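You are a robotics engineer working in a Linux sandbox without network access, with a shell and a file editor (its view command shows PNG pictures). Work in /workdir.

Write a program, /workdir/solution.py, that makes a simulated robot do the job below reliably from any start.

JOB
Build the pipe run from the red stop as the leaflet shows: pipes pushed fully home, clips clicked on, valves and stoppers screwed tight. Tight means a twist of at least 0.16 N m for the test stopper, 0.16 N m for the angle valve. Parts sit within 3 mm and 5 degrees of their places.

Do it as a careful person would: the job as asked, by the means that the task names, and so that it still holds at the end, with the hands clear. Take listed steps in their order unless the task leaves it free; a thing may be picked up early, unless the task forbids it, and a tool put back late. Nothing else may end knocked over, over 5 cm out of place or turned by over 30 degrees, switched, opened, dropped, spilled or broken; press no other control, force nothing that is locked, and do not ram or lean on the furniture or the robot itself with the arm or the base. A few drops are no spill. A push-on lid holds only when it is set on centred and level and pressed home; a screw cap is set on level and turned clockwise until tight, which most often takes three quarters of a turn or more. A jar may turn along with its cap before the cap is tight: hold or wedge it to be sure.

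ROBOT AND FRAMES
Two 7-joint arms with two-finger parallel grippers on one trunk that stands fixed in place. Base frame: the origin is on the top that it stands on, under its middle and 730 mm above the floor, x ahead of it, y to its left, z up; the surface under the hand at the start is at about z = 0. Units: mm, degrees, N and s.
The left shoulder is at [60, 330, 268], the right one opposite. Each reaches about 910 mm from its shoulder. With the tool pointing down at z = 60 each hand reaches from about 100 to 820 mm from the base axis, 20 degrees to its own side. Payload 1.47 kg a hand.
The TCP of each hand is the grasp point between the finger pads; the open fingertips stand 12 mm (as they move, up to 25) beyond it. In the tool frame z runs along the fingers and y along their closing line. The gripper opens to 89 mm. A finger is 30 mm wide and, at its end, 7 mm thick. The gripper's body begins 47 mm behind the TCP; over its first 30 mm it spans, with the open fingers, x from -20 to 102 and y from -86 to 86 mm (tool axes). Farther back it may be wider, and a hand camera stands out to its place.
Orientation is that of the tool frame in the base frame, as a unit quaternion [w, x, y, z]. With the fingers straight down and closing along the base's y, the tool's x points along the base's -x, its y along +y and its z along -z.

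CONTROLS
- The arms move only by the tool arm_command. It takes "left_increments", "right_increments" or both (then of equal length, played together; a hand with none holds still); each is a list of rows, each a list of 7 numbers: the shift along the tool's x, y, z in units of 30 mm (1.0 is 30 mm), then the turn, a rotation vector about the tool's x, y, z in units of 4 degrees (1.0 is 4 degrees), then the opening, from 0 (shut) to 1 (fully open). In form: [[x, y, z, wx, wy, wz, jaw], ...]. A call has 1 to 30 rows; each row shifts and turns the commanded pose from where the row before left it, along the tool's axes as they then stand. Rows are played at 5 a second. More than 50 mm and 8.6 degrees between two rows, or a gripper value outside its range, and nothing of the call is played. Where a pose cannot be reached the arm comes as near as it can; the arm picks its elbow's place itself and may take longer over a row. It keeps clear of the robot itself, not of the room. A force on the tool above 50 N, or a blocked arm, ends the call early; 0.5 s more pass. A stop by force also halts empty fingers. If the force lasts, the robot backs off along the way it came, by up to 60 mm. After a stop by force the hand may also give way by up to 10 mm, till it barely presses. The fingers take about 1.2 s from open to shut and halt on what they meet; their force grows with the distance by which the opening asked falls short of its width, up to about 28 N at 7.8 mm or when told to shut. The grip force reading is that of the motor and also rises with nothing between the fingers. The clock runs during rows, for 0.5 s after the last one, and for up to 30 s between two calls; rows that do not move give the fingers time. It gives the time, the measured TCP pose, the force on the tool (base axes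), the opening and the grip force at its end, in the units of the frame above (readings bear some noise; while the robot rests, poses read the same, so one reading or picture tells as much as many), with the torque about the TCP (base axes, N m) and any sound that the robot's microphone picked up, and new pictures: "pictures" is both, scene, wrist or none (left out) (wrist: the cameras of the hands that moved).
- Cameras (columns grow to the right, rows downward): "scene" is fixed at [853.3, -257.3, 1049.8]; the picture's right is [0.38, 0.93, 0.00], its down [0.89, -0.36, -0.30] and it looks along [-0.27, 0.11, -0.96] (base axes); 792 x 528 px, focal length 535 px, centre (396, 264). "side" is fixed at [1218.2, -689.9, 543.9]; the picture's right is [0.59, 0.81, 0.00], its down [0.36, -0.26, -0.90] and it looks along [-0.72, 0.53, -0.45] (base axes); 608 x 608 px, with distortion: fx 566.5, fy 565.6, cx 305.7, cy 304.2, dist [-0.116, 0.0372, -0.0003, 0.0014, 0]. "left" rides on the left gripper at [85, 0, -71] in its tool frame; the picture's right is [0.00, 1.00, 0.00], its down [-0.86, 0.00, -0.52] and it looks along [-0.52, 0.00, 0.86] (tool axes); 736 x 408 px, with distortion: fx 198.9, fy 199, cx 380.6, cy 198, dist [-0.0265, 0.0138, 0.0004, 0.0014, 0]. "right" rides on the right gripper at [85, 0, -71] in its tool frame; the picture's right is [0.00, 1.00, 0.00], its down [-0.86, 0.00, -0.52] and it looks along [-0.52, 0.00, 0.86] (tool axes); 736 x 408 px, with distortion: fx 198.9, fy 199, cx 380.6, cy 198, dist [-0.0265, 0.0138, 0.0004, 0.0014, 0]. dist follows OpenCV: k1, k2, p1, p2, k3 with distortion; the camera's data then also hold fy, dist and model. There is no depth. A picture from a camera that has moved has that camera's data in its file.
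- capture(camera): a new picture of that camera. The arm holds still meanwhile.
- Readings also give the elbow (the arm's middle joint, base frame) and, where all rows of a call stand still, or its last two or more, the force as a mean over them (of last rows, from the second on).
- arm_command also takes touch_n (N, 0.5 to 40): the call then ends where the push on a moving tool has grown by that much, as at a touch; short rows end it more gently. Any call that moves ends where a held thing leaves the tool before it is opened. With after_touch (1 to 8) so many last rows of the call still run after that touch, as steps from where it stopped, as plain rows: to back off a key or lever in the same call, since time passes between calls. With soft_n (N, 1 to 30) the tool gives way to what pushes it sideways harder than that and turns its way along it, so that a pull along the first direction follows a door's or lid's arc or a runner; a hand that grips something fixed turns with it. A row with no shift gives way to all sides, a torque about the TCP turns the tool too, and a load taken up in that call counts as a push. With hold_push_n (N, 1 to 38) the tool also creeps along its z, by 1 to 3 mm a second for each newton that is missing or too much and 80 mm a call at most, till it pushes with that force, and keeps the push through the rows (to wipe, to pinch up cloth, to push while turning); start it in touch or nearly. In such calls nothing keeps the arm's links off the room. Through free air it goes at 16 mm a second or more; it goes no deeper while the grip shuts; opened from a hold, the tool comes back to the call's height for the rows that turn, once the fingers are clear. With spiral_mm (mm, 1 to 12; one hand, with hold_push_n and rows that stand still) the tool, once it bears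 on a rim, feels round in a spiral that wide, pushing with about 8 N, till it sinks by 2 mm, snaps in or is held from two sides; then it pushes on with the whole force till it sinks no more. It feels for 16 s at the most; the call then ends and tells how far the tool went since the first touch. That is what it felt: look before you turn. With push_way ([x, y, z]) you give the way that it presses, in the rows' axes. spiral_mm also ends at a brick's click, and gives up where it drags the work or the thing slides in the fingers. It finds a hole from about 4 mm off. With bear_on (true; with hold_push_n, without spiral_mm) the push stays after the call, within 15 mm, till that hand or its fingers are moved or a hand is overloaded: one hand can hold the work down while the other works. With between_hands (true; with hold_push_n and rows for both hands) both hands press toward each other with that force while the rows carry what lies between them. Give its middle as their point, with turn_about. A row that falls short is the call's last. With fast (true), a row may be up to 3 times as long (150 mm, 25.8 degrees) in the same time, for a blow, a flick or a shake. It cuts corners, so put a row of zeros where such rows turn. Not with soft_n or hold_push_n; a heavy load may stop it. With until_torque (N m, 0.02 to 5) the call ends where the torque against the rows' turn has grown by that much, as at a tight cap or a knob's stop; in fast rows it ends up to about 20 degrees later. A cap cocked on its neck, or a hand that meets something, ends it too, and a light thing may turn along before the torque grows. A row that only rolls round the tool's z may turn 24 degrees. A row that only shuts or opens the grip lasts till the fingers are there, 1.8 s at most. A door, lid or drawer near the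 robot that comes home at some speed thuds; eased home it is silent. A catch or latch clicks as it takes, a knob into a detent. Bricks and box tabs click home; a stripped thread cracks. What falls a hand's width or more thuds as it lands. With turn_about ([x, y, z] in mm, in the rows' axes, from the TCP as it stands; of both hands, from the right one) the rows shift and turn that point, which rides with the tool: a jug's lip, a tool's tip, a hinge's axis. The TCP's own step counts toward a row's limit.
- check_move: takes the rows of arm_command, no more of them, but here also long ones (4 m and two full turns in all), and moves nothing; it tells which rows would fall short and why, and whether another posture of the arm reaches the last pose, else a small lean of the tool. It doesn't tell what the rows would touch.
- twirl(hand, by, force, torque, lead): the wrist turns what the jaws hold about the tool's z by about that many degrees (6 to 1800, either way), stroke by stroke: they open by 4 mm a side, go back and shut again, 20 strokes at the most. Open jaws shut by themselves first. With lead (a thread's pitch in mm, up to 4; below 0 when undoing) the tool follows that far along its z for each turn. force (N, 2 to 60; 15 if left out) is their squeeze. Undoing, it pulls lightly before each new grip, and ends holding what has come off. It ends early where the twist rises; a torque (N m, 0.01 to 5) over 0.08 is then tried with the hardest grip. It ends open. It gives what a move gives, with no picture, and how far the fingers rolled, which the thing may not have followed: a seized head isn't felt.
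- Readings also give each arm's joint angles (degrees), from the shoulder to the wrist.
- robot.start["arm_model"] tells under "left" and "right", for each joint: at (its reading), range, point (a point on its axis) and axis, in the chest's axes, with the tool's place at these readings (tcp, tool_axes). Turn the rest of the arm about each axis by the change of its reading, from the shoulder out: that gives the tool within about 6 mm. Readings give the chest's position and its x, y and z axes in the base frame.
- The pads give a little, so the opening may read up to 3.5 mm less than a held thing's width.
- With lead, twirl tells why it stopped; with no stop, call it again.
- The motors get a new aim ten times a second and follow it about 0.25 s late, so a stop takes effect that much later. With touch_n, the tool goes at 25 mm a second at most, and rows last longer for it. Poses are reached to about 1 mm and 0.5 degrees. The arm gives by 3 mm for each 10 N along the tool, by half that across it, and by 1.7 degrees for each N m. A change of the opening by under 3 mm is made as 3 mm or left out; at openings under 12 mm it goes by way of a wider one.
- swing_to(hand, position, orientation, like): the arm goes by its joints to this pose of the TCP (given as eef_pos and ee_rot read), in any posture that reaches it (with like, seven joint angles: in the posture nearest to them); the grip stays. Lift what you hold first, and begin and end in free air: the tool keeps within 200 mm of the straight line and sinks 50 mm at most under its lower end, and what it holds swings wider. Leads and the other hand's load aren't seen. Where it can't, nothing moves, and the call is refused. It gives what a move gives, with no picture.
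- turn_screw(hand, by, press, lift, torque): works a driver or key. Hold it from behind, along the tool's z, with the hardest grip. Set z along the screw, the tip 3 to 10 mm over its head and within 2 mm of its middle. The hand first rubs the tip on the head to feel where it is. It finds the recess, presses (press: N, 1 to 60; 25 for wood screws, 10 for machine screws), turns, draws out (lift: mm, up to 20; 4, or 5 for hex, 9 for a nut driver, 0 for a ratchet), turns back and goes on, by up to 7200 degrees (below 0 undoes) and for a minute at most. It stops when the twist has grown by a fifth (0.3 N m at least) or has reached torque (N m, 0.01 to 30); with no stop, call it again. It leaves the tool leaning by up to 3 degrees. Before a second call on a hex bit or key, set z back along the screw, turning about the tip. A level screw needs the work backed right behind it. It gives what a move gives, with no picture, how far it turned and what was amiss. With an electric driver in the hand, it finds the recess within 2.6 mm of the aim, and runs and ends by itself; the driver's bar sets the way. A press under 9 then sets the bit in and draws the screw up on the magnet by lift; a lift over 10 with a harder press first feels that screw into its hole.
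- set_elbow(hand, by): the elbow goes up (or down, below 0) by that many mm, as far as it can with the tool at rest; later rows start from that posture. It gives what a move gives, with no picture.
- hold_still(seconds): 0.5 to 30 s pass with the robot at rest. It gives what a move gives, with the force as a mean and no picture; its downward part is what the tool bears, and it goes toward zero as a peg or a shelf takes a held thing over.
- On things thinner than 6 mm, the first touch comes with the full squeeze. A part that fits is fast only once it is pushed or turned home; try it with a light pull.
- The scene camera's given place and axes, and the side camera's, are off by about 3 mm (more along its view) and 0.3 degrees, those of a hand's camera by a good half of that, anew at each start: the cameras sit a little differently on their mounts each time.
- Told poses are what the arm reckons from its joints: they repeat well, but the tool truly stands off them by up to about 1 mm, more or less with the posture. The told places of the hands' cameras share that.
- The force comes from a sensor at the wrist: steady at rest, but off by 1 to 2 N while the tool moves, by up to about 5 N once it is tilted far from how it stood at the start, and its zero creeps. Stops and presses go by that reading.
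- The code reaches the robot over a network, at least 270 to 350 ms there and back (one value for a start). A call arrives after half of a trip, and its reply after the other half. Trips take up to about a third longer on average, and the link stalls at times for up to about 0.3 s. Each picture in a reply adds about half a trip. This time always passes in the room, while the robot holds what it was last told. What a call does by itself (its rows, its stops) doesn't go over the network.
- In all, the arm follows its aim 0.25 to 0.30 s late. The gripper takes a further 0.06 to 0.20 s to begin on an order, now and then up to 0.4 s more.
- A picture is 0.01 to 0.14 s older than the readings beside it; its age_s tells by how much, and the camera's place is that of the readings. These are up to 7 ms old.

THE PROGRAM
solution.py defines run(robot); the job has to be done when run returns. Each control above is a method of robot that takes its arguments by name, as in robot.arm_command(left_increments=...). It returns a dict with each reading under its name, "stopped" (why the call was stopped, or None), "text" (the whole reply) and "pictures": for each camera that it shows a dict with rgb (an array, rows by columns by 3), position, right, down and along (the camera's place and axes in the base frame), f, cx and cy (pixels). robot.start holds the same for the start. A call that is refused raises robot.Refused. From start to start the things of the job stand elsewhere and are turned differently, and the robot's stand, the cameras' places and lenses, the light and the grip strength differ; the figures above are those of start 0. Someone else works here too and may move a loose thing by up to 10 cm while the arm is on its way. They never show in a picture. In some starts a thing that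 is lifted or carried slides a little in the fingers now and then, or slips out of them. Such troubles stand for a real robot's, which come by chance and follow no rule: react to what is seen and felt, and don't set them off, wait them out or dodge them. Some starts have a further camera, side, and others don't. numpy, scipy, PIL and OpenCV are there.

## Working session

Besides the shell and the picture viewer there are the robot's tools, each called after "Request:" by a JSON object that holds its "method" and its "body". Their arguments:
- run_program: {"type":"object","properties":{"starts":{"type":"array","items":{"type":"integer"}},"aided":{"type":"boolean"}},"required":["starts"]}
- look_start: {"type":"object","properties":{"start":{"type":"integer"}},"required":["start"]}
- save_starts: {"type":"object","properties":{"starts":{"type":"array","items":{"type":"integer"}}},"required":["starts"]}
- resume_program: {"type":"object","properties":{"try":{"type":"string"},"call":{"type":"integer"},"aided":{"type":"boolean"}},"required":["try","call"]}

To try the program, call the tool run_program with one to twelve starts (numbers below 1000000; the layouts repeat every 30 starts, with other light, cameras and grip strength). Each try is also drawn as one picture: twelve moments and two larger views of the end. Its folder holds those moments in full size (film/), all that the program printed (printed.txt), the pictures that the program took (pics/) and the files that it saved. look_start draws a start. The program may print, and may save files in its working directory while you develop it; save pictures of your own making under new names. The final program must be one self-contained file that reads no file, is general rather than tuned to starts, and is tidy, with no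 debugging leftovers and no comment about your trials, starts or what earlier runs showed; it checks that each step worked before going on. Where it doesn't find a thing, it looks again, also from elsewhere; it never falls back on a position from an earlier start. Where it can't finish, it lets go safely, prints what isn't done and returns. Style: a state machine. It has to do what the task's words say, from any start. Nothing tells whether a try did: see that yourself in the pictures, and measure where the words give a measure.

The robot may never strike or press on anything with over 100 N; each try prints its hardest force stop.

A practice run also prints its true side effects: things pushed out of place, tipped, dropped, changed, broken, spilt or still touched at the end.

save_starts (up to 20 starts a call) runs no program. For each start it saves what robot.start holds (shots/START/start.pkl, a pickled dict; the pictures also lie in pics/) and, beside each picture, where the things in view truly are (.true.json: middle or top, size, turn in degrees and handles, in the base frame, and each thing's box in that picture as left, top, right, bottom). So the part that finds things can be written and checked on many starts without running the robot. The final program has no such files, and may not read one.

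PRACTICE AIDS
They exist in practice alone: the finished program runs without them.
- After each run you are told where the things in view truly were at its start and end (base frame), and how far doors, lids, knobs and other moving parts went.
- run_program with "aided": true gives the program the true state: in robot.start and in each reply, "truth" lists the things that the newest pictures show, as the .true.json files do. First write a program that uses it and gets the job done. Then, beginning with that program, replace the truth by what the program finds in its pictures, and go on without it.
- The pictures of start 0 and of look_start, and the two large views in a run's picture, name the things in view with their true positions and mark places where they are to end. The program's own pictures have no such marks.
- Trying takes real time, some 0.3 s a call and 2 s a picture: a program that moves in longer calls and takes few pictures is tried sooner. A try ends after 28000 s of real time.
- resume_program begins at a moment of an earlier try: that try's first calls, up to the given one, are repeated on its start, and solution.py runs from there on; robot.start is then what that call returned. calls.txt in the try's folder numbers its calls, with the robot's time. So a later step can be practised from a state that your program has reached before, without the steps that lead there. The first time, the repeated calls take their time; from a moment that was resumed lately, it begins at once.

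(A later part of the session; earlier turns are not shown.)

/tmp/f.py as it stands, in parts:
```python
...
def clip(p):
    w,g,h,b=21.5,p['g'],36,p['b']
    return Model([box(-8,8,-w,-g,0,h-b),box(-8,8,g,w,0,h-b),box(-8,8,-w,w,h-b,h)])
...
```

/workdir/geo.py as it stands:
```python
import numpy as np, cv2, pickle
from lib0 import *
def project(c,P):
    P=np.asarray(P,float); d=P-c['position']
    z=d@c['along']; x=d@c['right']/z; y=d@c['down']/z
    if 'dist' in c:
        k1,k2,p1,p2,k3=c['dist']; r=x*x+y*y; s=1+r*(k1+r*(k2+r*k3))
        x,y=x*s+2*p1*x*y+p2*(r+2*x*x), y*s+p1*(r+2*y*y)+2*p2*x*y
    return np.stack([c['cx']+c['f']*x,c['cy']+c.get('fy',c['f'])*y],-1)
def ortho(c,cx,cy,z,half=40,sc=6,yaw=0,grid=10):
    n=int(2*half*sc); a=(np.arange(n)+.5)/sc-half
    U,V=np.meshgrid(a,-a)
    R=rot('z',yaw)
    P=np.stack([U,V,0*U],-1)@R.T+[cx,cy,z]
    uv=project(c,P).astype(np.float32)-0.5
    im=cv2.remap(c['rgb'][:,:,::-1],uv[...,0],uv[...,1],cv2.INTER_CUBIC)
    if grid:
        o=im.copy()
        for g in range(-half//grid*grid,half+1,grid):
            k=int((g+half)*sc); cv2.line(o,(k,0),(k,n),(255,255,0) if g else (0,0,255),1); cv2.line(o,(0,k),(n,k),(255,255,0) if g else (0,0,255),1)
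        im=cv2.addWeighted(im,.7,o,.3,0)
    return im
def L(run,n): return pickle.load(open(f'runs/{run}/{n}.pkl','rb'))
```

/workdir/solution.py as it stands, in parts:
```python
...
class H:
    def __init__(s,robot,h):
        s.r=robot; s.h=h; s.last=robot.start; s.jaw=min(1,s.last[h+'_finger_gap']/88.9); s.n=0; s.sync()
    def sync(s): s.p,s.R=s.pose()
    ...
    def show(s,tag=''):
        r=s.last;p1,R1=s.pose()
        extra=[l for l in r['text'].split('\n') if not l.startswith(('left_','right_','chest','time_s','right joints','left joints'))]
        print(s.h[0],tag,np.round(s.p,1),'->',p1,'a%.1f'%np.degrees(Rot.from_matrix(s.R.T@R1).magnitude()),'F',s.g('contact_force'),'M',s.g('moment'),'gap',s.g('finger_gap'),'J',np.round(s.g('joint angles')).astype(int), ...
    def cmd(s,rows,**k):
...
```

Request:
{"method": "resume_program", "body": {"try": "runs/009_start1", "call": 201, "aided": true}}

```text
start 1: the program ran to its end; ended at 349 s after 21 calls; force stops 0; side effects: none; picture: runs/016_start1/film.png
truly, at the start (base frame, mm): brass elbow middle [388.0, -320.0, 35.0], turned -129.0 degrees; copper pipe middle [560.0, -155.0, 27.0], turned 90.0 degrees; brass tee middle [609.0, -393.0, 35.0], turned 14.0 degrees; copper pipe middle [560.0, -20.0, 27.0], turned 90.0 degrees; brass tee middle [684.0, 224.0, 35.0], turned 72.0 degrees; copper pipe middle [560.0, 115.0, 27.0], turned 90.0 degrees; brass elbow middle [398.0, 259.0, 35.0], turned -71.0 degrees; pipe clip middle [697.0, -86.0, 20.0], turned -72.0 degrees; pipe clip middle [644.0, 131.0, 20.0], turned 122.0 degrees; pipe clip middle [516.0, 272.0, 20.0], turned 43.0 degrees; test stopper middle [658.0, -278.0, 26.0], turned 117.0 degrees; angle valve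 middle [698.0, -152.0, 25.0], turned 23.0 degrees; angle valve middle [524.0, 356.0, 25.0], turned 72.0 degrees; test stopper middle [671.0, -10.0, 26.0], turned 33.0 degrees; leaflet middle [222.0, -22.0, 133.0], turned 93.0 degrees; mounting rail middle [465.0, -20.0, 23.0], turned 90.0 degrees
truly, at the end (base frame, mm): brass elbow middle [469.0, -227.0, 40.0], turned 90.0 degrees; copper pipe middle [469.0, -173.0, 36.0], turned 91.0 degrees; brass tee middle [468.0, -113.0, 39.0], turned 91.0 degrees; copper pipe middle [468.0, -54.0, 36.0], turned 90.0 degrees; brass tee middle [467.0, 6.0, 39.0], turned 90.0 degrees; copper pipe middle [467.0, 66.0, 36.0], turned 91.0 degrees; brass elbow middle [466.0, 119.0, 39.0], turned -89.0 degrees; pipe clip middle [699.0, -105.0, 20.0], turned -85.0 degrees; pipe clip middle [644.0, 112.0, 20.0], turned 133.0 degrees; pipe clip middle [516.0, 252.0, 20.0], turned 60.0 degrees; test stopper middle [662.0, -294.0, 26.0], turned 106.0 degrees; angle valve middle [701.0, -171.0, 25.0], turned 24.0 degrees; angle valve middle [523.0, 336.0, 25.0], turned 72.0 degrees; test stopper middle [673.0, -29.0, 26.0], turned 33.0 degrees; mounting rail middle [467.0, -43.0, 23.0], turned 90.0 degrees; pipe run job board middle [537.0, -42.0, 14.0], turned 90.0 degrees
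l  [466.7  43.5 159.9] -> [466.7  43.5 159.9] a0.0 F [0.3, 0.4, -0.4] M [-0.06, 0.04, -0.02] gap 45.7 J [ 153  -23 -112  116  -25   58  -36] t 316.3 
l go [465. 120. 170.] -> [464.6 119.5 170.1] a0.4 F [-0.1, -0.1, -0.5] M [0.03, -0.04, -0.01] gap 88.9 J [124 -11 -94 126 -14  54 -52] t 318.1 
l go [516. 322.  90.] -> [516.6 321.3  89.2] a0.4 F [-0.2, 0.0, 0.1] M [0.0, -0.04, 0.0] gap 88.9 J [ 117  -23 -114  129  -30   45  -68] t 320.3 
l go [455.4 287.   90. ] -> [455.8 286.9  89.6] a0.5 F [-0.1, -0.3, 0.0] M [0.05, -0.01, -0.02] gap 88.9 J [ 111    1 -105  143    2   37  -25] t 323.5 
l go [462.4 371.   90. ] -> [463.1 370.3  89.4] a0.6 F [0.1, -0.1, -0.4] M [0.01, 0.0, -0.02] gap 88.9 J [ 103   -3 -109  142   -4   37  -33] t 325.7 
l go [457.2 312.1  60. ] -> [457.5 311.2  59.1] a0.4 F [0.4, -0.2, -0.3] M [0.03, 0.05, 0.0] gap 88.9 J [ 121   -9 -120  143  -15   33   33] t 328.7 
l go [457.2 312.1 100. ] -> [458.  311.4  99.5] a0.5 F [0.0, -0.1, -0.5] M [0.0, 0.0, -0.01] gap 88.9 J [ 114    4 -111  142    6   39   18] t 330.4 
l go [565. 205.  50.] -> [565.  203.6  49.7] a0.3 F [-0.2, -0.2, -0.2] M [0.02, -0.04, -0.01] gap 88.9 J [ 148  -36 -131  115  -37   47   39] t 332.2 
l go [600.  265.6  50. ] -> [600.6 264.8  50.2] a0.5 F [-0.1, -0.1, -0.5] M [0.0, -0.02, 0.0] gap 88.9 J [ 138  -45 -123  108  -47   54  -24] t 335.4 
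l go [500. 300. 200.] -> [500.1 300.2 199.2] a0.6 F [0.2, 0.0, -0.7] M [0.02, 0.03, -0.02] gap 88.9 J [ 89 -24 -78 125 -27  63 -36] t 337.8 
r go [ 560. -100.  150.] -> [560.3 -99.2 150.4] a0.2 F [1.2, 0.5, 0.2] M [-0.07, 0.17, 0.0] gap 88.9 J [ 12  20  14 104  -6  56 -31] t 340.5 
r go [612.4 -64.   60. ] -> [612.  -63.7  59.8] a0.1 F [0.6, 0.0, -0.1] M [-0.01, 0.09, 0.0] gap 88.9 J [20 39  8 91 -6 51 -1] t 342.4 
r go [673. -99.  60.] -> [673.  -98.5  60.3] a0.1 F [0.4, 0.1, 0.1] M [-0.02, 0.05, 0.0] gap 88.9 J [  9  48  18  76 -16  58 -61] t 345.6 
r go [ 500. -300.  200.] -> [ 499.8 -300.2  200.3] a0.3 F [0.7, -0.1, 0.1] M [0.0, 0.09, 0.0] gap 88.9 J [-10  -4  14 126   1  58 -57] t 348.8
```

```bash
cd /workdir; ./pr | cut -c1-170; python3 -c "
from geo import *
r='016_start1'
a=[ortho(L(r,n),*p,half=50,sc=4) for n,p in [('clip_a_left',(516,252,28)),('clip_b_left',(516,252,28)),('valve_a_left',(523,336,27)),('valve_b_left',(523,336,27)),('block_a_left',(635,205,28)),('block_b_left',(635,205,28)),('stop_a_right',(673,-29,27)),('stop_b_right',(673,-29,27))]]
cv2.imwrite('v/a.png',np.vstack([np.hstack(a[:4]),np.hstack(a[4:])]))"; tail -1 runs/016_start1/calls.txt
```

```text
l [466.7 43.5 159.9] -> [466.7 43.5 159.9] a0.0 F [0.3, 0.4, -0.4] M [-0.06, 0.04, -0.02] gap 45.7 J [ 153 -23 -112 116 -25 58 -36] t 316.3 
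l go [465. 120. 170.] -> [464.6 119.5 170.1] a0.4 F [-0.1, -0.1, -0.5] M [0.03, -0.04, -0.01] gap 88.9 J [124 -11 -94 126 -14 54 -52] t 318.1 
l go [516. 322. 90.] -> [516.6 321.3 89.2] a0.4 F [-0.2, 0.0, 0.1] M [0.0, -0.04, 0.0] gap 88.9 J [ 117 -23 -114 129 -30 45 -68] t 320.3 
l go [455.4 287. 90. ] -> [455.8 286.9 89.6] a0.5 F [-0.1, -0.3, 0.0] M [0.05, -0.01, -0.02] gap 88.9 J [ 111 1 -105 143 2 37 -25] t 323.5 
l go [462.4 371. 90. ] -> [463.1 370.3 89.4] a0.6 F [0.1, -0.1, -0.4] M [0.01, 0.0, -0.02] gap 88.9 J [ 103 -3 -109 142 -4 37 -33] t 325.7 
l go [457.2 312.1 60. ] -> [457.5 311.2 59.1] a0.4 F [0.4, -0.2, -0.3] M [0.03, 0.05, 0.0] gap 88.9 J [ 121 -9 -120 143 -15 33 33] t 328.7 
l go [457.2 312.1 100. ] -> [458. 311.4 99.5] a0.5 F [0.0, -0.1, -0.5] M [0.0, 0.0, -0.01] gap 88.9 J [ 114 4 -111 142 6 39 18] t 330.4 
l go [565. 205. 50.] -> [565. 203.6 49.7] a0.3 F [-0.2, -0.2, -0.2] M [0.02, -0.04, -0.01] gap 88.9 J [ 148 -36 -131 115 -37 47 39] t 332.2 
l go [600. 265.6 50. ] -> [600.6 264.8 50.2] a0.5 F [-0.1, -0.1, -0.5] M [0.0, -0.02, 0.0] gap 88.9 J [ 138 -45 -123 108 -47 54 -24] t 335.4 
l go [500. 300. 200.] -> [500.1 300.2 199.2] a0.6 F [0.2, 0.0, -0.7] M [0.02, 0.03, -0.02] gap 88.9 J [ 89 -24 -78 125 -27 63 -36] t 337.8 
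r go [ 560. -100. 150.] -> [560.3 -99.2 150.4] a0.2 F [1.2, 0.5, 0.2] M [-0.07, 0.17, 0.0] gap 88.9 J [ 12 20 14 104 -6 56 -31] t 340.5 
r go [612.4 -64. 60. ] -> [612. -63.7 59.8] a0.1 F [0.6, 0.0, -0.1] M [-0.01, 0.09, 0.0] gap 88.9 J [20 39 8 91 -6 51 -1] t 342.4 
r go [673. -99. 60.] -> [673. -98.5 60.3] a0.1 F [0.4, 0.1, 0.1] M [-0.02, 0.05, 0.0] gap 88.9 J [ 9 48 18 76 -16 58 -61] t 345.6 
r go [ 500. -300. 200.] -> [ 499.8 -300.2 200.3] a0.3 F [0.7, -0.1, 0.1] M [0.0, 0.09, 0.0] gap 88.9 J [-10 -4 14 126 1 58 -57] t 348.8 
222 348.8 s arm_command
```

View /workdir/v/a.png

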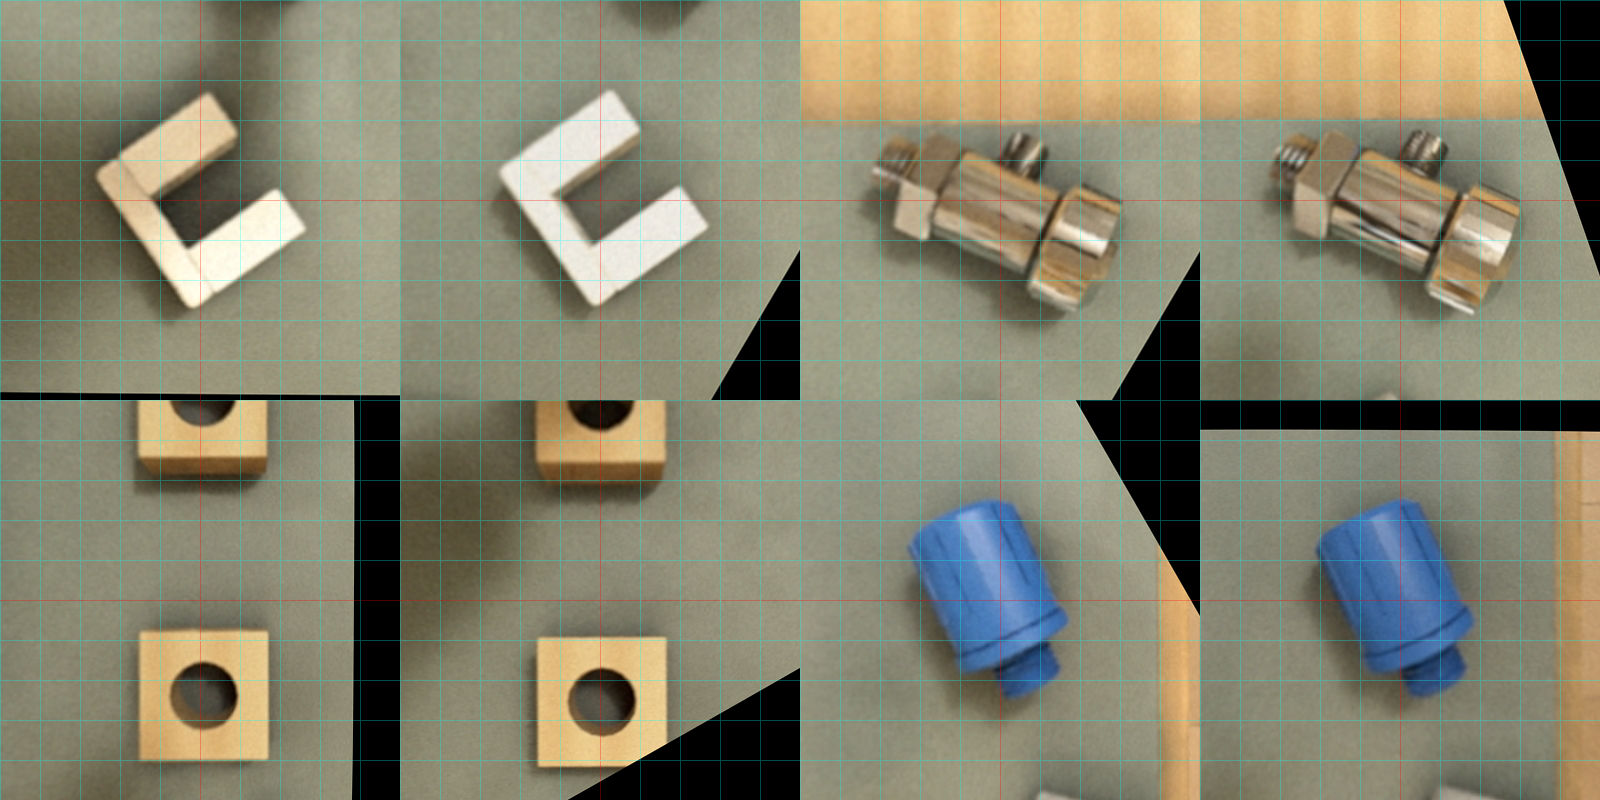

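```bash
mkdir -p /workdir/src; cd /workdir; cat > src/a_base.py <<'E'
import numpy as np
import cv2
from scipy.spatial.transform import Rotation

# ----------------------------------------------------------------- geometry
# Poses are 4 x 4 matrices in the base frame; units are mm, degrees and N.

X, Y, Z = np.eye(3)


def unit(v):
    return v / (np.linalg.norm(v, axis=-1, keepdims=True) + 1e-12)


def dot(a, b):
    return np.sum(a * b, axis=-1)


def wrap(angle):
    return (angle + 180) % 360 - 180


def bearing(v):
    return np.degrees(np.arctan2(v[..., 1], v[..., 0]))


def angle_between(a, b):
    return np.degrees(np.arccos(np.clip(dot(unit(a), unit(b)), -1, 1)))


def shift(x=0.0, y=0.0, z=0.0):
    pose = np.eye(4)
    pose[:3, 3] = x, y, z
    return pose


def spin(axis, degrees=1.0):
    """The turn about an axis through the origin; the axis's length scales the angle."""
    pose = np.eye(4)
    pose[:3, :3] = Rotation.from_rotvec(np.radians(degrees) * np.asarray(axis, float)).as_matrix()
    return pose


def turn_of(pose):
    return np.degrees(Rotation.from_matrix(pose[:3, :3]).as_rotvec())


def tipped(a, b):
    """The smallest turn that takes direction a to direction b."""
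    return spin(unit(np.cross(a, b) + 1e-9 * Y), angle_between(a, b))


def placed(pose, position):
    pose = pose.copy()
    pose[:3, 3] = position
    return pose


def moved(pose, offset):
    return placed(pose, pose[:3, 3] + offset)


def apply(pose, points):
    return points @ np.swapaxes(pose[..., :3, :3], -1, -2) + (pose[:3, 3] if pose.ndim == 2 else pose[..., None, :3, 3])


inv = np.linalg.inv
DOWN = np.diag([1.0, -1, -1, 1])    # fingers down, hand camera toward +x


def line(start, end, step):
    """Poses from start (left out) to end, at most step mm and 8 degrees apart."""
    way, turn = end[:3, 3] - start[:3, 3], turn_of(inv(start) @ end)
    count = int(max(np.linalg.norm(way) / step, np.linalg.norm(turn) / 8)) + 1
    return [moved(start @ spin(turn, k / count), way * k / count) for k in range(1, count + 1)]


# --------------------------------------------------------------------- arms

FULL_GAP = 88.9


class Setback(Exception):
    """Something did not go as planned; the step is looked at afresh."""


def fingertip(gap):
    """How far the fingertips stand beyond the TCP at an opening."""
    return np.sqrt(55 ** 2 - (gap / 2 - 9) ** 2) - 29.6


class Arm:
    """One arm: its reach, its commanded pose and its moves."""

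    UPPER, FORE, FORE_BEND, WRIST_BACK, WRIST_OUT = 297.7, 351.2, np.radians(12.75), 247.0, 76.0

    def __init__(self, robot, name, readings):
        self.robot, self.name, self.readings = robot, name, readings
        self.shoulder = np.add(robot.start["chest position"], robot.start["arm_model"][name]["point"][0])
        self.side = np.sign(self.shoulder[1])
        self.aim = self.pose()
        self.opening = min(self.gap(), FULL_GAP)

    def read(self, what):
        return np.array(self.readings[f"{self.name}_{what}"], float)

    def pose(self):
        pose = shift(*self.read("eef_pos"))
        pose[:3, :3] = Rotation.from_quat(np.roll(self.read("ee_rot"), -1)).as_matrix()
        return pose

    def gap(self):
        return float(self.read("finger_gap"))

    def force(self):
        return self.read("contact_force")

    def posture(self, poses):
        """With the elbow up: wrist centre, forearm direction, wrist bend and wrist roll at these tool poses."""
        along, camera = poses[..., :3, 2], poses[..., :3, 0]
        forearm = unit((poses[..., :3, 3] - self.shoulder) * (1, 1, 0))
        for _ in range(8):
            out = unit(forearm - dot(forearm, along)[..., None] * along)
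            wrist = poses[..., :3, 3] - self.WRIST_BACK * along - self.WRIST_OUT * out
            span = np.linalg.norm(wrist - self.shoulder, axis=-1, keepdims=True)
            ray = (wrist - self.shoulder) / span
            cosine = (self.FORE ** 2 + span ** 2 - self.UPPER ** 2) / (2 * self.FORE * span)
            dip = np.arccos(np.clip(cosine, -1, 1)) + self.FORE_BEND
            forearm = ray * np.cos(dip) - unit(Z - ray[..., 2:] * ray) * np.sin(dip)
        roll = np.degrees(np.arctan2(-dot(np.cross(out, camera), along), dot(out, camera)))
        return wrist, forearm, angle_between(forearm, along), roll

    def ease(self, poses):
        """How far the poses keep from the limits of reach, wrist bend and wrist roll; below 0 is out of reach."""
        wrist, _, bend, roll = self.posture(poses)
        span = np.linalg.norm(wrist - self.shoulder, axis=-1)
        return np.min([(628 - span) / 2, (span - 200) / 2, bend - 22, 140 - bend, (150 - np.abs(roll)) / 2], axis=0)

    def sweep(self, start, end):
        """Poses from start to end that roll the wrist the way round that its joint allows."""
        ends = []
        for pose in start, end:
            lean = tipped(-Z, pose[:3, 2])
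            heading = bearing((inv(lean) @ pose)[:3, 0]) - bearing(pose[:3, 3] - self.shoulder)
            roll = self.posture(pose)[3]
            ends.append(np.r_[pose[:3, 3], turn_of(lean), roll + wrap(heading - roll)])
        poses = [start]
        change = ends[1] - ends[0]
        count = int(max(np.linalg.norm(change[:3]) / 38, (np.linalg.norm(change[3:6]) + abs(change[6])) / 7)) + 1
        for k in range(1, count + 1):
            now = ends[0] + change * k / count
            turn = spin(now[3:6]) @ spin(Z, now[6] + bearing(now[:3] - self.shoulder)) @ DOWN
            poses += line(poses[-1], placed(turn, now[:3]), 45)
        return poses[1:]

    def call(self, control, **arguments):
        reply = getattr(self.robot, control)(**arguments)
        self.readings.update(reply)
        return reply

    def play(self, poses, rest=0, **options):
        """Runs through the poses, then rests for some rows. Returns why it was stopped, or None."""
        rows = []
        for pose in list(poses) + [poses[-1] if len(poses) else self.aim] * rest:
            step = inv(self.aim) @ pose
            rows.append(np.r_[step[:3, 3] / 30, turn_of(step) / 4, self.opening / FULL_GAP].round(6).tolist())
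            self.aim = pose
        for first in range(0, len(rows), 30):
            reply = self.call("arm_command", **{f"{self.name}_increments": rows[first:first + 30]}, **options)
            if reply["stopped"]:
                self.aim = self.pose()
                return reply["stopped"]
        return None

    def follow(self, poses, rest=0):
        stopped = self.play(poses, rest)
        if stopped:
            raise Setback(stopped)

    def move(self, pose, step=30, rest=0):
        self.follow(line(self.aim, pose, step), rest)

    def nudge(self, offset, step=30, rest=0):
        self.move(moved(self.aim, offset), step, rest)

    def settle(self, pose, within=0.35):
        """Goes to a pose in free air and corrects what the joints' friction leaves."""
        self.move(pose, rest=1)
        for _ in range(5):
            error = pose[:3, 3] - self.pose()[:3, 3]
            if np.abs(error * (1, 1, 0.6)).max() < within:
                break
            self.nudge(0.8 * error, rest=1)
        self.aim = placed(self.aim, self.pose()[:3, 3])

    def feel(self, offset, force=4.0, step=1.5):
        """Moves by the offset or until a touch. Tells whether there was one."""
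        stopped = self.play(line(self.aim, moved(self.aim, offset), step), touch_n=force)
        if stopped and "force on the tool changed" not in stopped:
            raise Setback(stopped)
        return bool(stopped)

    def grip(self, opening):
        self.opening = min(opening, FULL_GAP)
        self.follow([], rest=1)

    def travel(self, pose, height):
        """Rises to the height, crosses over and comes down on the pose."""
        self.aim = self.pose()
        over = [moved(end, Z * max(0, height - end[2, 3])) for end in (self.aim, pose)]
        self.follow(line(self.aim, over[0], 35) + self.sweep(*over) + line(over[1], pose, 30), rest=1)
E
cat > src/dev.py <<'E'


import pickle
def show(a, tag=''):
    r = a.readings; p = a.pose(); w, f, bend, roll = a.posture(p)
    extra = [l for l in r['text'].split('\n') if not l.startswith(('left_', 'right_', 'chest', 'time_s'))]
    print(a.name[0], tag, np.round(a.aim[:3, 3], 1), '->', p[:3, 3], 'a%.1f' % np.linalg.norm(turn_of(inv(a.aim) @ p)), 'F', a.force(), 'M', a.read('moment'), 'gap', a.gap(),
          'J', np.round(a.read('joint angles')).astype(int), '(%d %d)' % (bend, roll), 't', r['time_s'], ' | '.join(extra))
def truth(a, *names):
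    T = [t for t in a.robot.capture(camera='scene')['truth'] if any(n in t['name'] for n in names)]
    for t in T: print('   T', t['name'], t['centre'], t['yaw'], t['tilt'], t['foot_top_z'])
    return T
def U(a): return np.array([np.cos(np.radians(a)), np.sin(np.radians(a)), 0])
def arms(robot):
    rd = dict(robot.start)
    if 'arm_model' not in robot.start: robot.start['arm_model'] = {h: {'point': [[60, s * 330, 0]]} for h, s in (('left', 1), ('right', -1))}
    return Arm(robot, 'left', rd), Arm(robot, 'right', rd)
E
cat > src/t_collect.py <<'E'


def run(robot):
    l, r = arms(robot)
    for a in (l, r):
        a.travel(placed(spin(Z, -90 * a.side) @ DOWN, [330, 540 * a.side, 330]), 330); show(a, 'park')
    T = robot.capture(camera='scene')['truth']
    if 'side' in robot.start['pictures']: robot.capture(camera='side')
    y0 = [t for t in T if 'rail' in t['name']][0]['centre'][1]
    T = [t for t in T if any(k in t['name'] for k in ('brass', 'clip', 'valve', 'stopper'))]
    T += [dict(name='rail', centre=[465, y0 + d, 25]) for d in (-190, 10)] + [dict(name='pipe', centre=[560, y0 + 135, 27])]
    log = []
    for a in (l, r):
        mine = sorted([t for t in T if (t['centre'][1] > 0) == (a is l)], key=lambda t: -abs(t['centre'][1]))
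        way = 1
        for t in mine:
            c = np.array(t['centre'], float); az = bearing(c - a.shoulder)
            for k, h in enumerate((-110 * way, 0, 110 * way)):
                for lean in range(0, 40, 5):
                    P = placed(spin(U(az - 90), lean) @ spin(Z, az + h) @ DOWN, c) @ shift(0, 0, -(95 - c[2]) / np.cos(np.radians(lean)))
                    if a.ease(P) > 0 and a.ease(moved(P, Z * 40)) > -3: break
                if c[0] < 420 and abs(c[1] - y0) < 300 and k != 1:
                    P = placed(spin(Z, np.sign(h) * 85) @ DOWN, [c[0], c[1], 95])
                try: a.travel(P, 130 if k == 0 else 0)
                except Setback as e: print('SETBACK', e)
                show(a, t['name'][-5:] + str(lean))
                q = robot.capture(camera=a.name)
                pic = dict(q['pictures'][a.name]); pic['rgb'] = cv2.imencode('.png', pic['rgb'])[1]
                log.append(dict(target=t, pic=pic, truth=q['truth'], pose=a.pose(), hand=a.name))
            way = -way
        a.travel(placed(spin(Z, -90 * a.side) @ DOWN, [330, 540 * a.side, 330]), 200); show(a, 'park')
    pickle.dump(log, open('views.pkl', 'wb'))
E
cat src/a_base.py src/dev.py src/t_collect.py > solution.py
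```

```text
(no output)
```

Request:
{"method": "run_program", "body": {"starts": [9,10], "aided": true}}

```text
start 9: the program crashed; ended at 11 s after 4 calls; force stops 0; side effects: none; picture: runs/017_start9/film.png
truly, at the start (base frame, mm): brass elbow middle [421.0, -287.0, 35.0], turned -132.0 degrees; copper pipe middle [560.0, -155.0, 27.0], turned 90.0 degrees; brass tee middle [691.0, -374.0, 35.0], turned -86.0 degrees; copper pipe middle [560.0, -20.0, 27.0], turned 90.0 degrees; brass tee middle [635.0, 129.0, 35.0], turned -70.0 degrees; copper pipe middle [560.0, 115.0, 27.0], turned 90.0 degrees; brass elbow middle [330.0, 239.0, 26.0], turned 165.0 degrees; pipe clip middle [519.0, -295.0, 20.0], turned -63.0 degrees; pipe clip middle [695.0, -189.0, 20.0], turned -55.0 degrees; pipe clip middle [703.0, 203.0, 20.0], turned 14.0 degrees; test stopper middle [611.0, -180.0, 26.0], turned -145.0 degrees; angle valve middle [525.0, -398.0, 25.0], turned 151.0 degrees; angle valve middle [701.0, 301.0, 25.0], turned -78.0 degrees; test stopper middle [572.0, 303.0, 26.0], turned -5.0 degrees; mounting rail middle [465.0, -20.0, 23.0], turned 90.0 degrees; leaflet middle [203.0, -45.0, 133.0], turned 88.0 degrees
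truly, at the end (base frame, mm): brass elbow middle [421.0, -287.0, 35.0], turned -132.0 degrees; copper pipe middle [560.0, -155.0, 27.0], turned 90.0 degrees; brass tee middle [691.0, -374.0, 35.0], turned -86.0 degrees; copper pipe middle [560.0, -20.0, 27.0], turned 90.0 degrees; brass tee middle [635.0, 129.0, 35.0], turned -70.0 degrees; copper pipe middle [560.0, 115.0, 27.0], turned 90.0 degrees; brass elbow middle [330.0, 239.0, 26.0], turned 165.0 degrees; pipe clip middle [519.0, -295.0, 20.0], turned -63.0 degrees; pipe clip middle [695.0, -189.0, 20.0], turned -55.0 degrees; pipe clip middle [703.0, 203.0, 20.0], turned 14.0 degrees; test stopper middle [611.0, -180.0, 26.0], turned -145.0 degrees; angle valve middle [525.0, -398.0, 25.0], turned 151.0 degrees; angle valve middle [701.0, 301.0, 25.0], turned -78.0 degrees; test stopper middle [572.0, 303.0, 26.0], turned -5.0 degrees; kitchen scale tare button middle [255.0, 734.0, 49.0], slid to -0.0 (shut 0.0, open 2.0); kitchen scale middle [200.0, 820.0, 39.0], turned 0.0 degrees
truly, parts that move: kitchen scale tare button slides from 0 (shut) to 2 (open) mm: -0 at the start, -0 to -0 on the way, -0 at the end
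l park [330. 540. 330.] -> [329.7 540.4 330.3] a0.2 F [-0.3  0.2  0. ] M [-0.04 -0.04 -0.01] gap 88.7 J [   2  -32  -30  125  -16   84 -112] (81 -127) t 5.0 left joints allow a turn about the tool's z of: [120.0, -360.0]
r park [ 330. -540.  330.] -> [ 330.2 -540.3  329.7] a0.3 F [0.  0.  0.2] M [0. 0. 0.] gap 88.7 J [ 33 -48 -47 123 -33  93 -94] (81 128) t 10.3 right joints allow a turn about the tool's z of: [310.0, -120.0]
Traceback (most recent call last):
  File "solution.py", line 237, in run
    y0 = [t for t in T if 'rail' in t['name']][0]['centre'][1]
         ~~~~~~~~~~~~~~~~~~~~~~~~~~~~~~~~~~~~~^^^
IndexError: list index out of range

start 10: the program crashed; ended at 11 s after 4 calls; force stops 0; side effects: none; picture: runs/017_start10/film.png
truly, at the start (base frame, mm): brass elbow middle [398.0, -168.0, 35.0], turned 11.0 degrees; copper pipe middle [560.0, -155.0, 27.0], turned 90.0 degrees; brass tee middle [556.0, -358.0, 35.0], turned -134.0 degrees; copper pipe middle [560.0, -20.0, 27.0], turned 90.0 degrees; brass tee middle [668.0, 136.0, 35.0], turned 166.0 degrees; copper pipe middle [560.0, 115.0, 27.0], turned 90.0 degrees; brass elbow middle [340.0, 271.0, 31.0], turned -100.0 degrees; pipe clip middle [568.0, -257.0, 20.0], turned -113.0 degrees; pipe clip middle [669.0, -206.0, 20.0], turned -86.0 degrees; pipe clip middle [620.0, -143.0, 20.0], turned -121.0 degrees; test stopper middle [676.0, -310.0, 26.0], turned -139.0 degrees; angle valve middle [678.0, -366.0, 25.0], turned -3.0 degrees; angle valve middle [569.0, 358.0, 25.0], turned -157.0 degrees; test stopper middle [470.0, 401.0, 18.0], turned 113.0 degrees; leaflet middle [222.0, -92.0, 133.0], turned 92.0 degrees; mounting rail middle [465.0, -20.0, 23.0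], turned 90.0 degrees
truly, at the end (base frame, mm): brass elbow middle [398.0, -168.0, 35.0], turned 11.0 degrees; copper pipe middle [560.0, -155.0, 27.0], turned 90.0 degrees; brass tee middle [556.0, -358.0, 35.0], turned -134.0 degrees; copper pipe middle [560.0, -20.0, 27.0], turned 90.0 degrees; brass tee middle [668.0, 136.0, 35.0], turned 166.0 degrees; copper pipe middle [560.0, 115.0, 27.0], turned 90.0 degrees; brass elbow middle [340.0, 271.0, 31.0], turned -100.0 degrees; pipe clip middle [568.0, -257.0, 20.0], turned -113.0 degrees; pipe clip middle [669.0, -206.0, 20.0], turned -86.0 degrees; pipe clip middle [620.0, -143.0, 20.0], turned -121.0 degrees; test stopper middle [676.0, -310.0, 26.0], turned -139.0 degrees; angle valve middle [678.0, -366.0, 25.0], turned -3.0 degrees; angle valve middle [569.0, 358.0, 25.0], turned -157.0 degrees; test stopper middle [470.0, 401.0, 18.0], turned 113.0 degrees; kitchen scale tare button middle [255.0, 734.0, 49.0], slid to -0.0 (shut 0.0, open 2.0); kitchen scale middle [200.0, 820.0, 39.0], turned 0.0 degrees
truly, parts that move: kitchen scale tare button slides from 0 (shut) to 2 (open) mm: -0 at the start, -0 to -0 on the way, -0 at the end
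l park [330. 540. 330.] -> [329.7 540.3 330.4] a0.2 F [ 0.   0.3 -0.3] M [-0.04  0.01  0.01] gap 88.8 J [ 36 -50 -47 123 -35  95 -92] (81 -127) t 5.2 left joints allow a turn about the tool's z of: [120.0, -300.0]
r park [ 330. -540.  330.] -> [ 329.8 -539.6  330.2] a0.2 F [-0.2  0.1  0.3] M [-0.01 -0.03  0.  ] gap 88.8 J [   7  -34  -33  125  -18   84 -110] (81 127) t 9.6 right joints allow a turn about the tool's z of: [310.0, -120.0]
Traceback (most recent call last):
  File "solution.py", line 237, in run
    y0 = [t for t in T if 'rail' in t['name']][0]['centre'][1]
         ~~~~~~~~~~~~~~~~~~~~~~~~~~~~~~~~~~~~~^^^
IndexError: list index out of range
```

```bash
cd /workdir; ./pr | cut -c1-200
```

```text
l park [330. 540. 330.] -> [329.7 540.4 330.3] a0.2 F [-0.3 0.2 0. ] M [-0.04 -0.04 -0.01] gap 88.7 J [ 2 -32 -30 125 -16 84 -112] (81 -127) t 5.0 left joints allow a turn about the tool's z of: [120.
r park [ 330. -540. 330.] -> [ 330.2 -540.3 329.7] a0.3 F [0. 0. 0.2] M [0. 0. 0.] gap 88.7 J [ 33 -48 -47 123 -33 93 -94] (81 128) t 10.3 right joints allow a turn about the tool's z of: [310.0, -120
Traceback (most recent call last):
 File "solution.py", line 237, in run
 y0 = [t for t in T if 'rail' in t['name']][0]['centre'][1]
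 ~~~~~~~~~~~~~~~~~~~~~~~~~~~~~~~~~~~~~^^^
IndexError: list index out of range
```

```bash
cd /workdir; sed -i "s/y0 = \[t for t in T if 'rail' in t\['name'\]\]\[0\]\['centre'\]\[1\]/y0 = np.mean([t['centre'][1] for t in T if 'copper' in t['name']])/" src/t_collect.py
sed -i "0,/show(a, 'park')/s//show(a, 'park'); a.call('set_elbow', hand=a.name, by=150); show(a, 'elbow'); print(a.read('elbow'))/" src/t_collect.py
sed -i "s/if not l.startswith(('left_', 'right_', 'chest', 'time_s'))/if not l.startswith(('left_', 'right_', 'chest', 'time_s', 'left joints', 'right joints'))/" src/dev.py
cat src/a_base.py src/dev.py src/t_collect.py > solution.py
```

```text
(no output)
```

Request:
{"method": "run_program", "body": {"starts": [9,10], "aided": true}}

```text
start 9: the program ran to its end; ended at 228 s after 94 calls; force stops 0; side effects: none; picture: runs/018_start9/film.png
truly, at the start (base frame, mm): brass elbow middle [421.0, -287.0, 35.0], turned -132.0 degrees; copper pipe middle [560.0, -155.0, 27.0], turned 90.0 degrees; brass tee middle [691.0, -374.0, 35.0], turned -86.0 degrees; copper pipe middle [560.0, -20.0, 27.0], turned 90.0 degrees; brass tee middle [635.0, 129.0, 35.0], turned -70.0 degrees; copper pipe middle [560.0, 115.0, 27.0], turned 90.0 degrees; brass elbow middle [330.0, 239.0, 26.0], turned 165.0 degrees; pipe clip middle [519.0, -295.0, 20.0], turned -63.0 degrees; pipe clip middle [695.0, -189.0, 20.0], turned -55.0 degrees; pipe clip middle [703.0, 203.0, 20.0], turned 14.0 degrees; test stopper middle [611.0, -180.0, 26.0], turned -145.0 degrees; angle valve middle [525.0, -398.0, 25.0], turned 151.0 degrees; angle valve middle [701.0, 301.0, 25.0], turned -78.0 degrees; test stopper middle [572.0, 303.0, 26.0],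 turned -5.0 degrees; mounting rail middle [465.0, -20.0, 23.0], turned 90.0 degrees; leaflet middle [203.0, -45.0, 133.0], turned 88.0 degrees
truly, at the end (base frame, mm): brass elbow middle [421.0, -287.0, 35.0], turned -132.0 degrees; copper pipe middle [560.0, -155.0, 27.0], turned 90.0 degrees; brass tee middle [691.0, -374.0, 35.0], turned -86.0 degrees; copper pipe middle [560.0, -20.0, 27.0], turned 90.0 degrees; brass tee middle [666.0, 57.0, 35.0], turned -72.0 degrees; copper pipe middle [560.0, 115.0, 27.0], turned 90.0 degrees; brass elbow middle [330.0, 239.0, 26.0], turned 165.0 degrees; pipe clip middle [519.0, -295.0, 20.0], turned -63.0 degrees; pipe clip middle [695.0, -189.0, 20.0], turned -55.0 degrees; pipe clip middle [703.0, 203.0, 20.0], turned 14.0 degrees; test stopper middle [611.0, -180.0, 26.0], turned -145.0 degrees; angle valve middle [525.0, -398.0, 25.0], turned 151.0 degrees; angle valve middle [701.0, 301.0, 25.0], turned -78.0 degrees; test stopper middle [572.0, 303.0, 26.0], turned -5.0 degrees; kitchen scale tare button middle [255.0, 734.0, 49.0], slid to -0.0 (shut 0.0, open 2.0); kitchen scale middle [200.0, 820.0, 39.0], turned 0.0 degrees
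truly, parts that move: kitchen scale tare button slides from 0 (shut) to 2 (open) mm: -0 at the start, -0 to -0 on the way, -0 at the end
9.7 
r elbow0 [ 421. -287.   95.] -> [ 420.2 -287.    95.2] a0.3 F [ 0.5 -0.2 -0.3] M [0.02 0.08 0.  ] gap 88.7 J [  -4   -7   10  149    2   38 -112] (37 110) t 152.7 
r elbow0 [ 421. -287.   95.] -> [ 420.9 -286.8   95.2] a0.2 F [ 0.3  0.  -0.3] M [0.02 0.05 0.01] gap 88.7 J [-11  -7  18 149   4  38  -3] (37 0) t 157.9 
r elbow0 [ 421. -287.   95.] -> [ 420.5 -287.2   95.4] a0.1 F [ 0.1 -0.2 -0.2] M [0.04 0.03 0.  ] gap 88.7 J [-19  -8  26 149   5  38 106] (38 -110) t 163.1 
r rail0 [ 465. -210.   95.] -> [ 465.4 -209.1   94.9] a0.3 F [ 0.2 -0.2 -0.3] M [0.02 0.04 0.01] gap 88.7 J [-14   4  30 137  -3  39 112] (39 -109) t 165.9 
r rail0 [ 465. -210.   95.] -> [ 464.9 -210.9   94.4] a0.4 F [ 0.2 -0.2 -0.3] M [0.02 0.03 0.  ] gap 88.7 J [-17   4  33 137  -4  40   3] (39 0) t 171.1 
r rail0 [ 465. -210.   95.] -> [ 465.2 -210.2   94.9] a0.4 F [ 0.2 -0.6 -0.5] M [0.09 0.03 0.  ] gap 88.7 J [ -29    5   46  138   -5   39 -106] (39 110) t 176.2 
r  clip0 [ 695. -189.   95.] -> [ 695.  -189.3   94.9] a0.3 F [ 0.3 -0.2 -0.5] M [0.04 0.05 0.01] gap 88.7 J [ -9  48  32  76 -26  64 -97] (60 110) t 180.0 
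r  clip0 [ 695. -189.   95.] -> [ 695.5 -188.8   95.4] a0.2 F [ 0.1 -0.2 -0.5] M [0.02 0.02 0.01] gap 88.7 J [  4  44  13  76 -10  61   6] (60 0) t 185.2 
r  clip0 [ 695. -189.   95.] -> [ 694.9 -188.5   95. ] a0.1 F [ 0.6 -0.3 -0.2] M [0.06 0.09 0.  ] gap 88.7 J [ 18  44  -8  77   6  60 107] (60 -110) t 190.4 
r opper0 [ 611. -180.   95.] -> [ 610.9 -180.6   94.2] a0.3 F [ 0.4 -0.2 -0.3] M [0.03 0.06 0.01] gap 88.7 J [ 22  28  -8 102   5  50 107] (49 -110) t 193.5 
r opper0 [ 611. -180.   95.] -> [ 610.6 -180.7   96.2] a0.4 F [ 0.4 -0.3 -0.3] M [0.04 0.07 0.  ] gap 88.7 J [  4  28  13 102  -8  50   5] (50 0) t 198.7 
r opper0 [ 611. -180.   95.] -> [ 610.9 -179.8   94.9] a0.5 F [ 0.5 -0.4 -0.5] M [0.05 0.09 0.01] gap 88.7 J [-12  32  32 101 -20  53 -97] (50 110) t 204.0 
r rail0 [465. -10.  95.] -> [465.  -10.8  93.4] a0.4 F [ 0.7 -0.3 -0.4] M [0.05 0.1  0.  ] gap 88.7 J [ -1  24  42 116 -22  47 -94] (44 109) t 207.6 
r rail0 [465. -10.  95.] -> [465.7 -10.1  95.3] a0.3 F [ 0.2 -0.4 -0.3] M [0.06 0.03 0.  ] gap 88.7 J [ 16  20  23 116 -11  46   7] (45 0) t 212.8 
r rail0 [465. -10.  95.] -> [465.6 -10.2  95.3] a0.2 F [ 0.4 -0.7 -0.4] M [0.11 0.06 0.01] gap 88.7 J [ 33  19   6 116  -3  45 112] (45 -110) t 218.0 
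r park [ 330. -540.  330.] -> [ 330.1 -541.   328.4] a0.2 F [ 0.6 -0.4 -0.2] M [0.06 0.1  0.  ] gap 88.7 J [ 28 -44 -45 124 -29  91 -98] (80 127) t 228.1

start 10: the program ran to its end; ended at 224 s after 94 calls; force stops 0; side effects: none; picture: runs/018_start10/film.png
truly, at the start (base frame, mm): brass elbow middle [398.0, -168.0, 35.0], turned 11.0 degrees; copper pipe middle [560.0, -155.0, 27.0], turned 90.0 degrees; brass tee middle [556.0, -358.0, 35.0], turned -134.0 degrees; copper pipe middle [560.0, -20.0, 27.0], turned 90.0 degrees; brass tee middle [668.0, 136.0, 35.0], turned 166.0 degrees; copper pipe middle [560.0, 115.0, 27.0], turned 90.0 degrees; brass elbow middle [340.0, 271.0, 31.0], turned -100.0 degrees; pipe clip middle [568.0, -257.0, 20.0], turned -113.0 degrees; pipe clip middle [669.0, -206.0, 20.0], turned -86.0 degrees; pipe clip middle [620.0, -143.0, 20.0], turned -121.0 degrees; test stopper middle [676.0, -310.0, 26.0], turned -139.0 degrees; angle valve middle [678.0, -366.0, 25.0], turned -3.0 degrees; angle valve middle [569.0, 358.0, 25.0], turned -157.0 degrees; test stopper middle [470.0, 401.0, 18.0], turned 113.0 degrees; leaflet middle [222.0, -92.0, 133.0], turned 92.0 degrees; mounting rail middle [465.0, -20.0, 23.0], turned 90.0 degrees
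truly, at the end (base frame, mm): brass elbow middle [398.0, -168.0, 35.0], turned 11.0 degrees; copper pipe middle [560.0, -155.0, 27.0], turned 90.0 degrees; brass tee middle [556.0, -358.0, 35.0], turned -134.0 degrees; copper pipe middle [560.0, -20.0, 27.0], turned 90.0 degrees; brass tee middle [668.0, 136.0, 35.0], turned 166.0 degrees; copper pipe middle [560.0, 115.0, 27.0], turned 90.0 degrees; brass elbow middle [298.0, 338.0, 23.0], turned -138.0 degrees; pipe clip middle [568.0, -257.0, 20.0], turned -113.0 degrees; pipe clip middle [669.0, -206.0, 20.0], turned -86.0 degrees; pipe clip middle [620.0, -143.0, 20.0], turned -121.0 degrees; test stopper middle [676.0, -310.0, 26.0], turned -139.0 degrees; angle valve middle [678.0, -366.0, 25.0], turned -3.0 degrees; angle valve middle [569.0, 358.0, 25.0], turned -157.0 degrees; test stopper middle [470.0, 401.0, 18.0], turned 113.0 degrees; kitchen scale middle [200.0, 820.0, 39.0], turned 0.0 degrees
truly, parts that move: kitchen scale tare button slides from 0 (shut) to 2 (open) mm: -0 at the start, -0 to -0 on the way, -0 at the end
 94.5] a0.1 F [-0.3 -0.3  0.2] M [ 0.07 -0.05  0.  ] gap 88.8 J [-15   4  32 138  -3  39 113] (39 -110) t 153.6 
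r rail0 [ 465. -210.   95.] -> [ 464.7 -209.7   95. ] a0.2 F [-0.3 -0.4  0.5] M [ 0.08 -0.05  0.  ] gap 88.8 J [-18   4  35 137  -3  39   2] (39 0) t 158.7 
r rail0 [ 465. -210.   95.] -> [ 464.6 -209.2   94.5] a0.3 F [-0.4  0.   0.4] M [ 0.01 -0.06  0.  ] gap 88.8 J [ -30    5   47  137   -6   40 -105] (39 109) t 163.8 
r  clip0 [ 669. -206.   95.] -> [ 668.7 -205.9   95.2] a0.2 F [-0.1 -0.3  0.5] M [ 0.06 -0.01  0.  ] gap 88.8 J [-14  42  34  86 -26  59 -95] (55 110) t 167.3 
r  clip0 [ 669. -206.   95.] -> [ 669.1 -206.    94.7] a0.4 F [-0.3 -0.3  0.5] M [ 0.06 -0.03 -0.01] gap 88.8 J [  1  38  14  87 -10  57   6] (55 0) t 172.4 
r  clip0 [ 669. -206.   95.] -> [ 669.1 -206.4   94.6] a0.4 F [-0.2 -0.7  0.3] M [ 0.12 -0.04  0.  ] gap 88.8 J [ 17  37  -7  87   5  56 107] (55 -110) t 177.6 
r elbow0 [ 398. -168.   95.] -> [ 397.7 -169.1   95.4] a0.3 F [ 0.  -0.4  0.4] M [ 0.07  0.   -0.01] gap 88.8 J [ 27  -5  -2 147   0  38 110] (38 -110) t 181.5 
r elbow0 [ 398. -168.   95.] -> [ 398.5 -168.1   94.9] a0.1 F [-0.3  0.1  0.4] M [-0.01 -0.05  0.  ] gap 88.8 J [ 32  -5  -6 147  -1  38   0] (37 0) t 186.7 
r elbow0 [ 398. -168.   95.] -> [ 397.8 -167.5   94.7] a0.2 F [-0.3 -0.2  0.2] M [ 0.04 -0.04  0.  ] gap 88.8 J [ 34  -5  -8 147  -1  38 -59] (37 59) t 190.5 
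r  clip0 [ 620. -143.   95.] -> [ 619.4 -143.2   94.9] a0.2 F [-0.2 -0.2  0.3] M [ 0.03 -0.03  0.  ] gap 88.8 J [  25   31   -8   97    5   52 -113] (51 109) t 194.5 
r  clip0 [ 620. -143.   95.] -> [ 619.2 -143.3   95.1] a0.2 F [ 0.  -0.3  0.6] M [0.06 0.   0.  ] gap 88.8 J [ 40  34 -26  96  18  54 -12] (51 0) t 199.6 
r  clip0 [ 620. -143.   95.] -> [ 620.  -142.6   95.5] a0.4 F [-0.2  0.1  0.5] M [-0.01 -0.03 -0.01] gap 88.8 J [ 56  42 -47  95  34  59  89] (52 -110) t 204.7 
r rail0 [465. -10.  95.] -> [465.4 -10.   94.9] a0.4 F [ 0.  -0.4  0.5] M [0.07 0.01 0.  ] gap 88.8 J [ 83  27 -48 116  26  49  92] (44 -109) t 208.1 
r rail0 [465. -10.  95.] -> [465.6 -10.1  94.9] a0.3 F [-0.2 -0.4  0.5] M [ 0.08 -0.02  0.01] gap 88.8 J [ 64  21 -27 116  13  46  -9] (45 0) t 213.3 
r rail0 [465. -10.  95.] -> [465.9 -10.2  95.4] a0.2 F [-0.2 -0.4  0.3] M [ 0.08 -0.03  0.01] gap 88.8 J [  50   19  -12  116    5   45 -114] (44 110) t 218.4 
r park [ 330. -540.  330.] -> [ 329.2 -539.6  330.8] a0.3 F [ 0.  -0.2  0.4] M [0.05 0.   0.  ] gap 88.8 J [  14  -36  -37  125  -21   86 -106] (81 127) t 223.7
```

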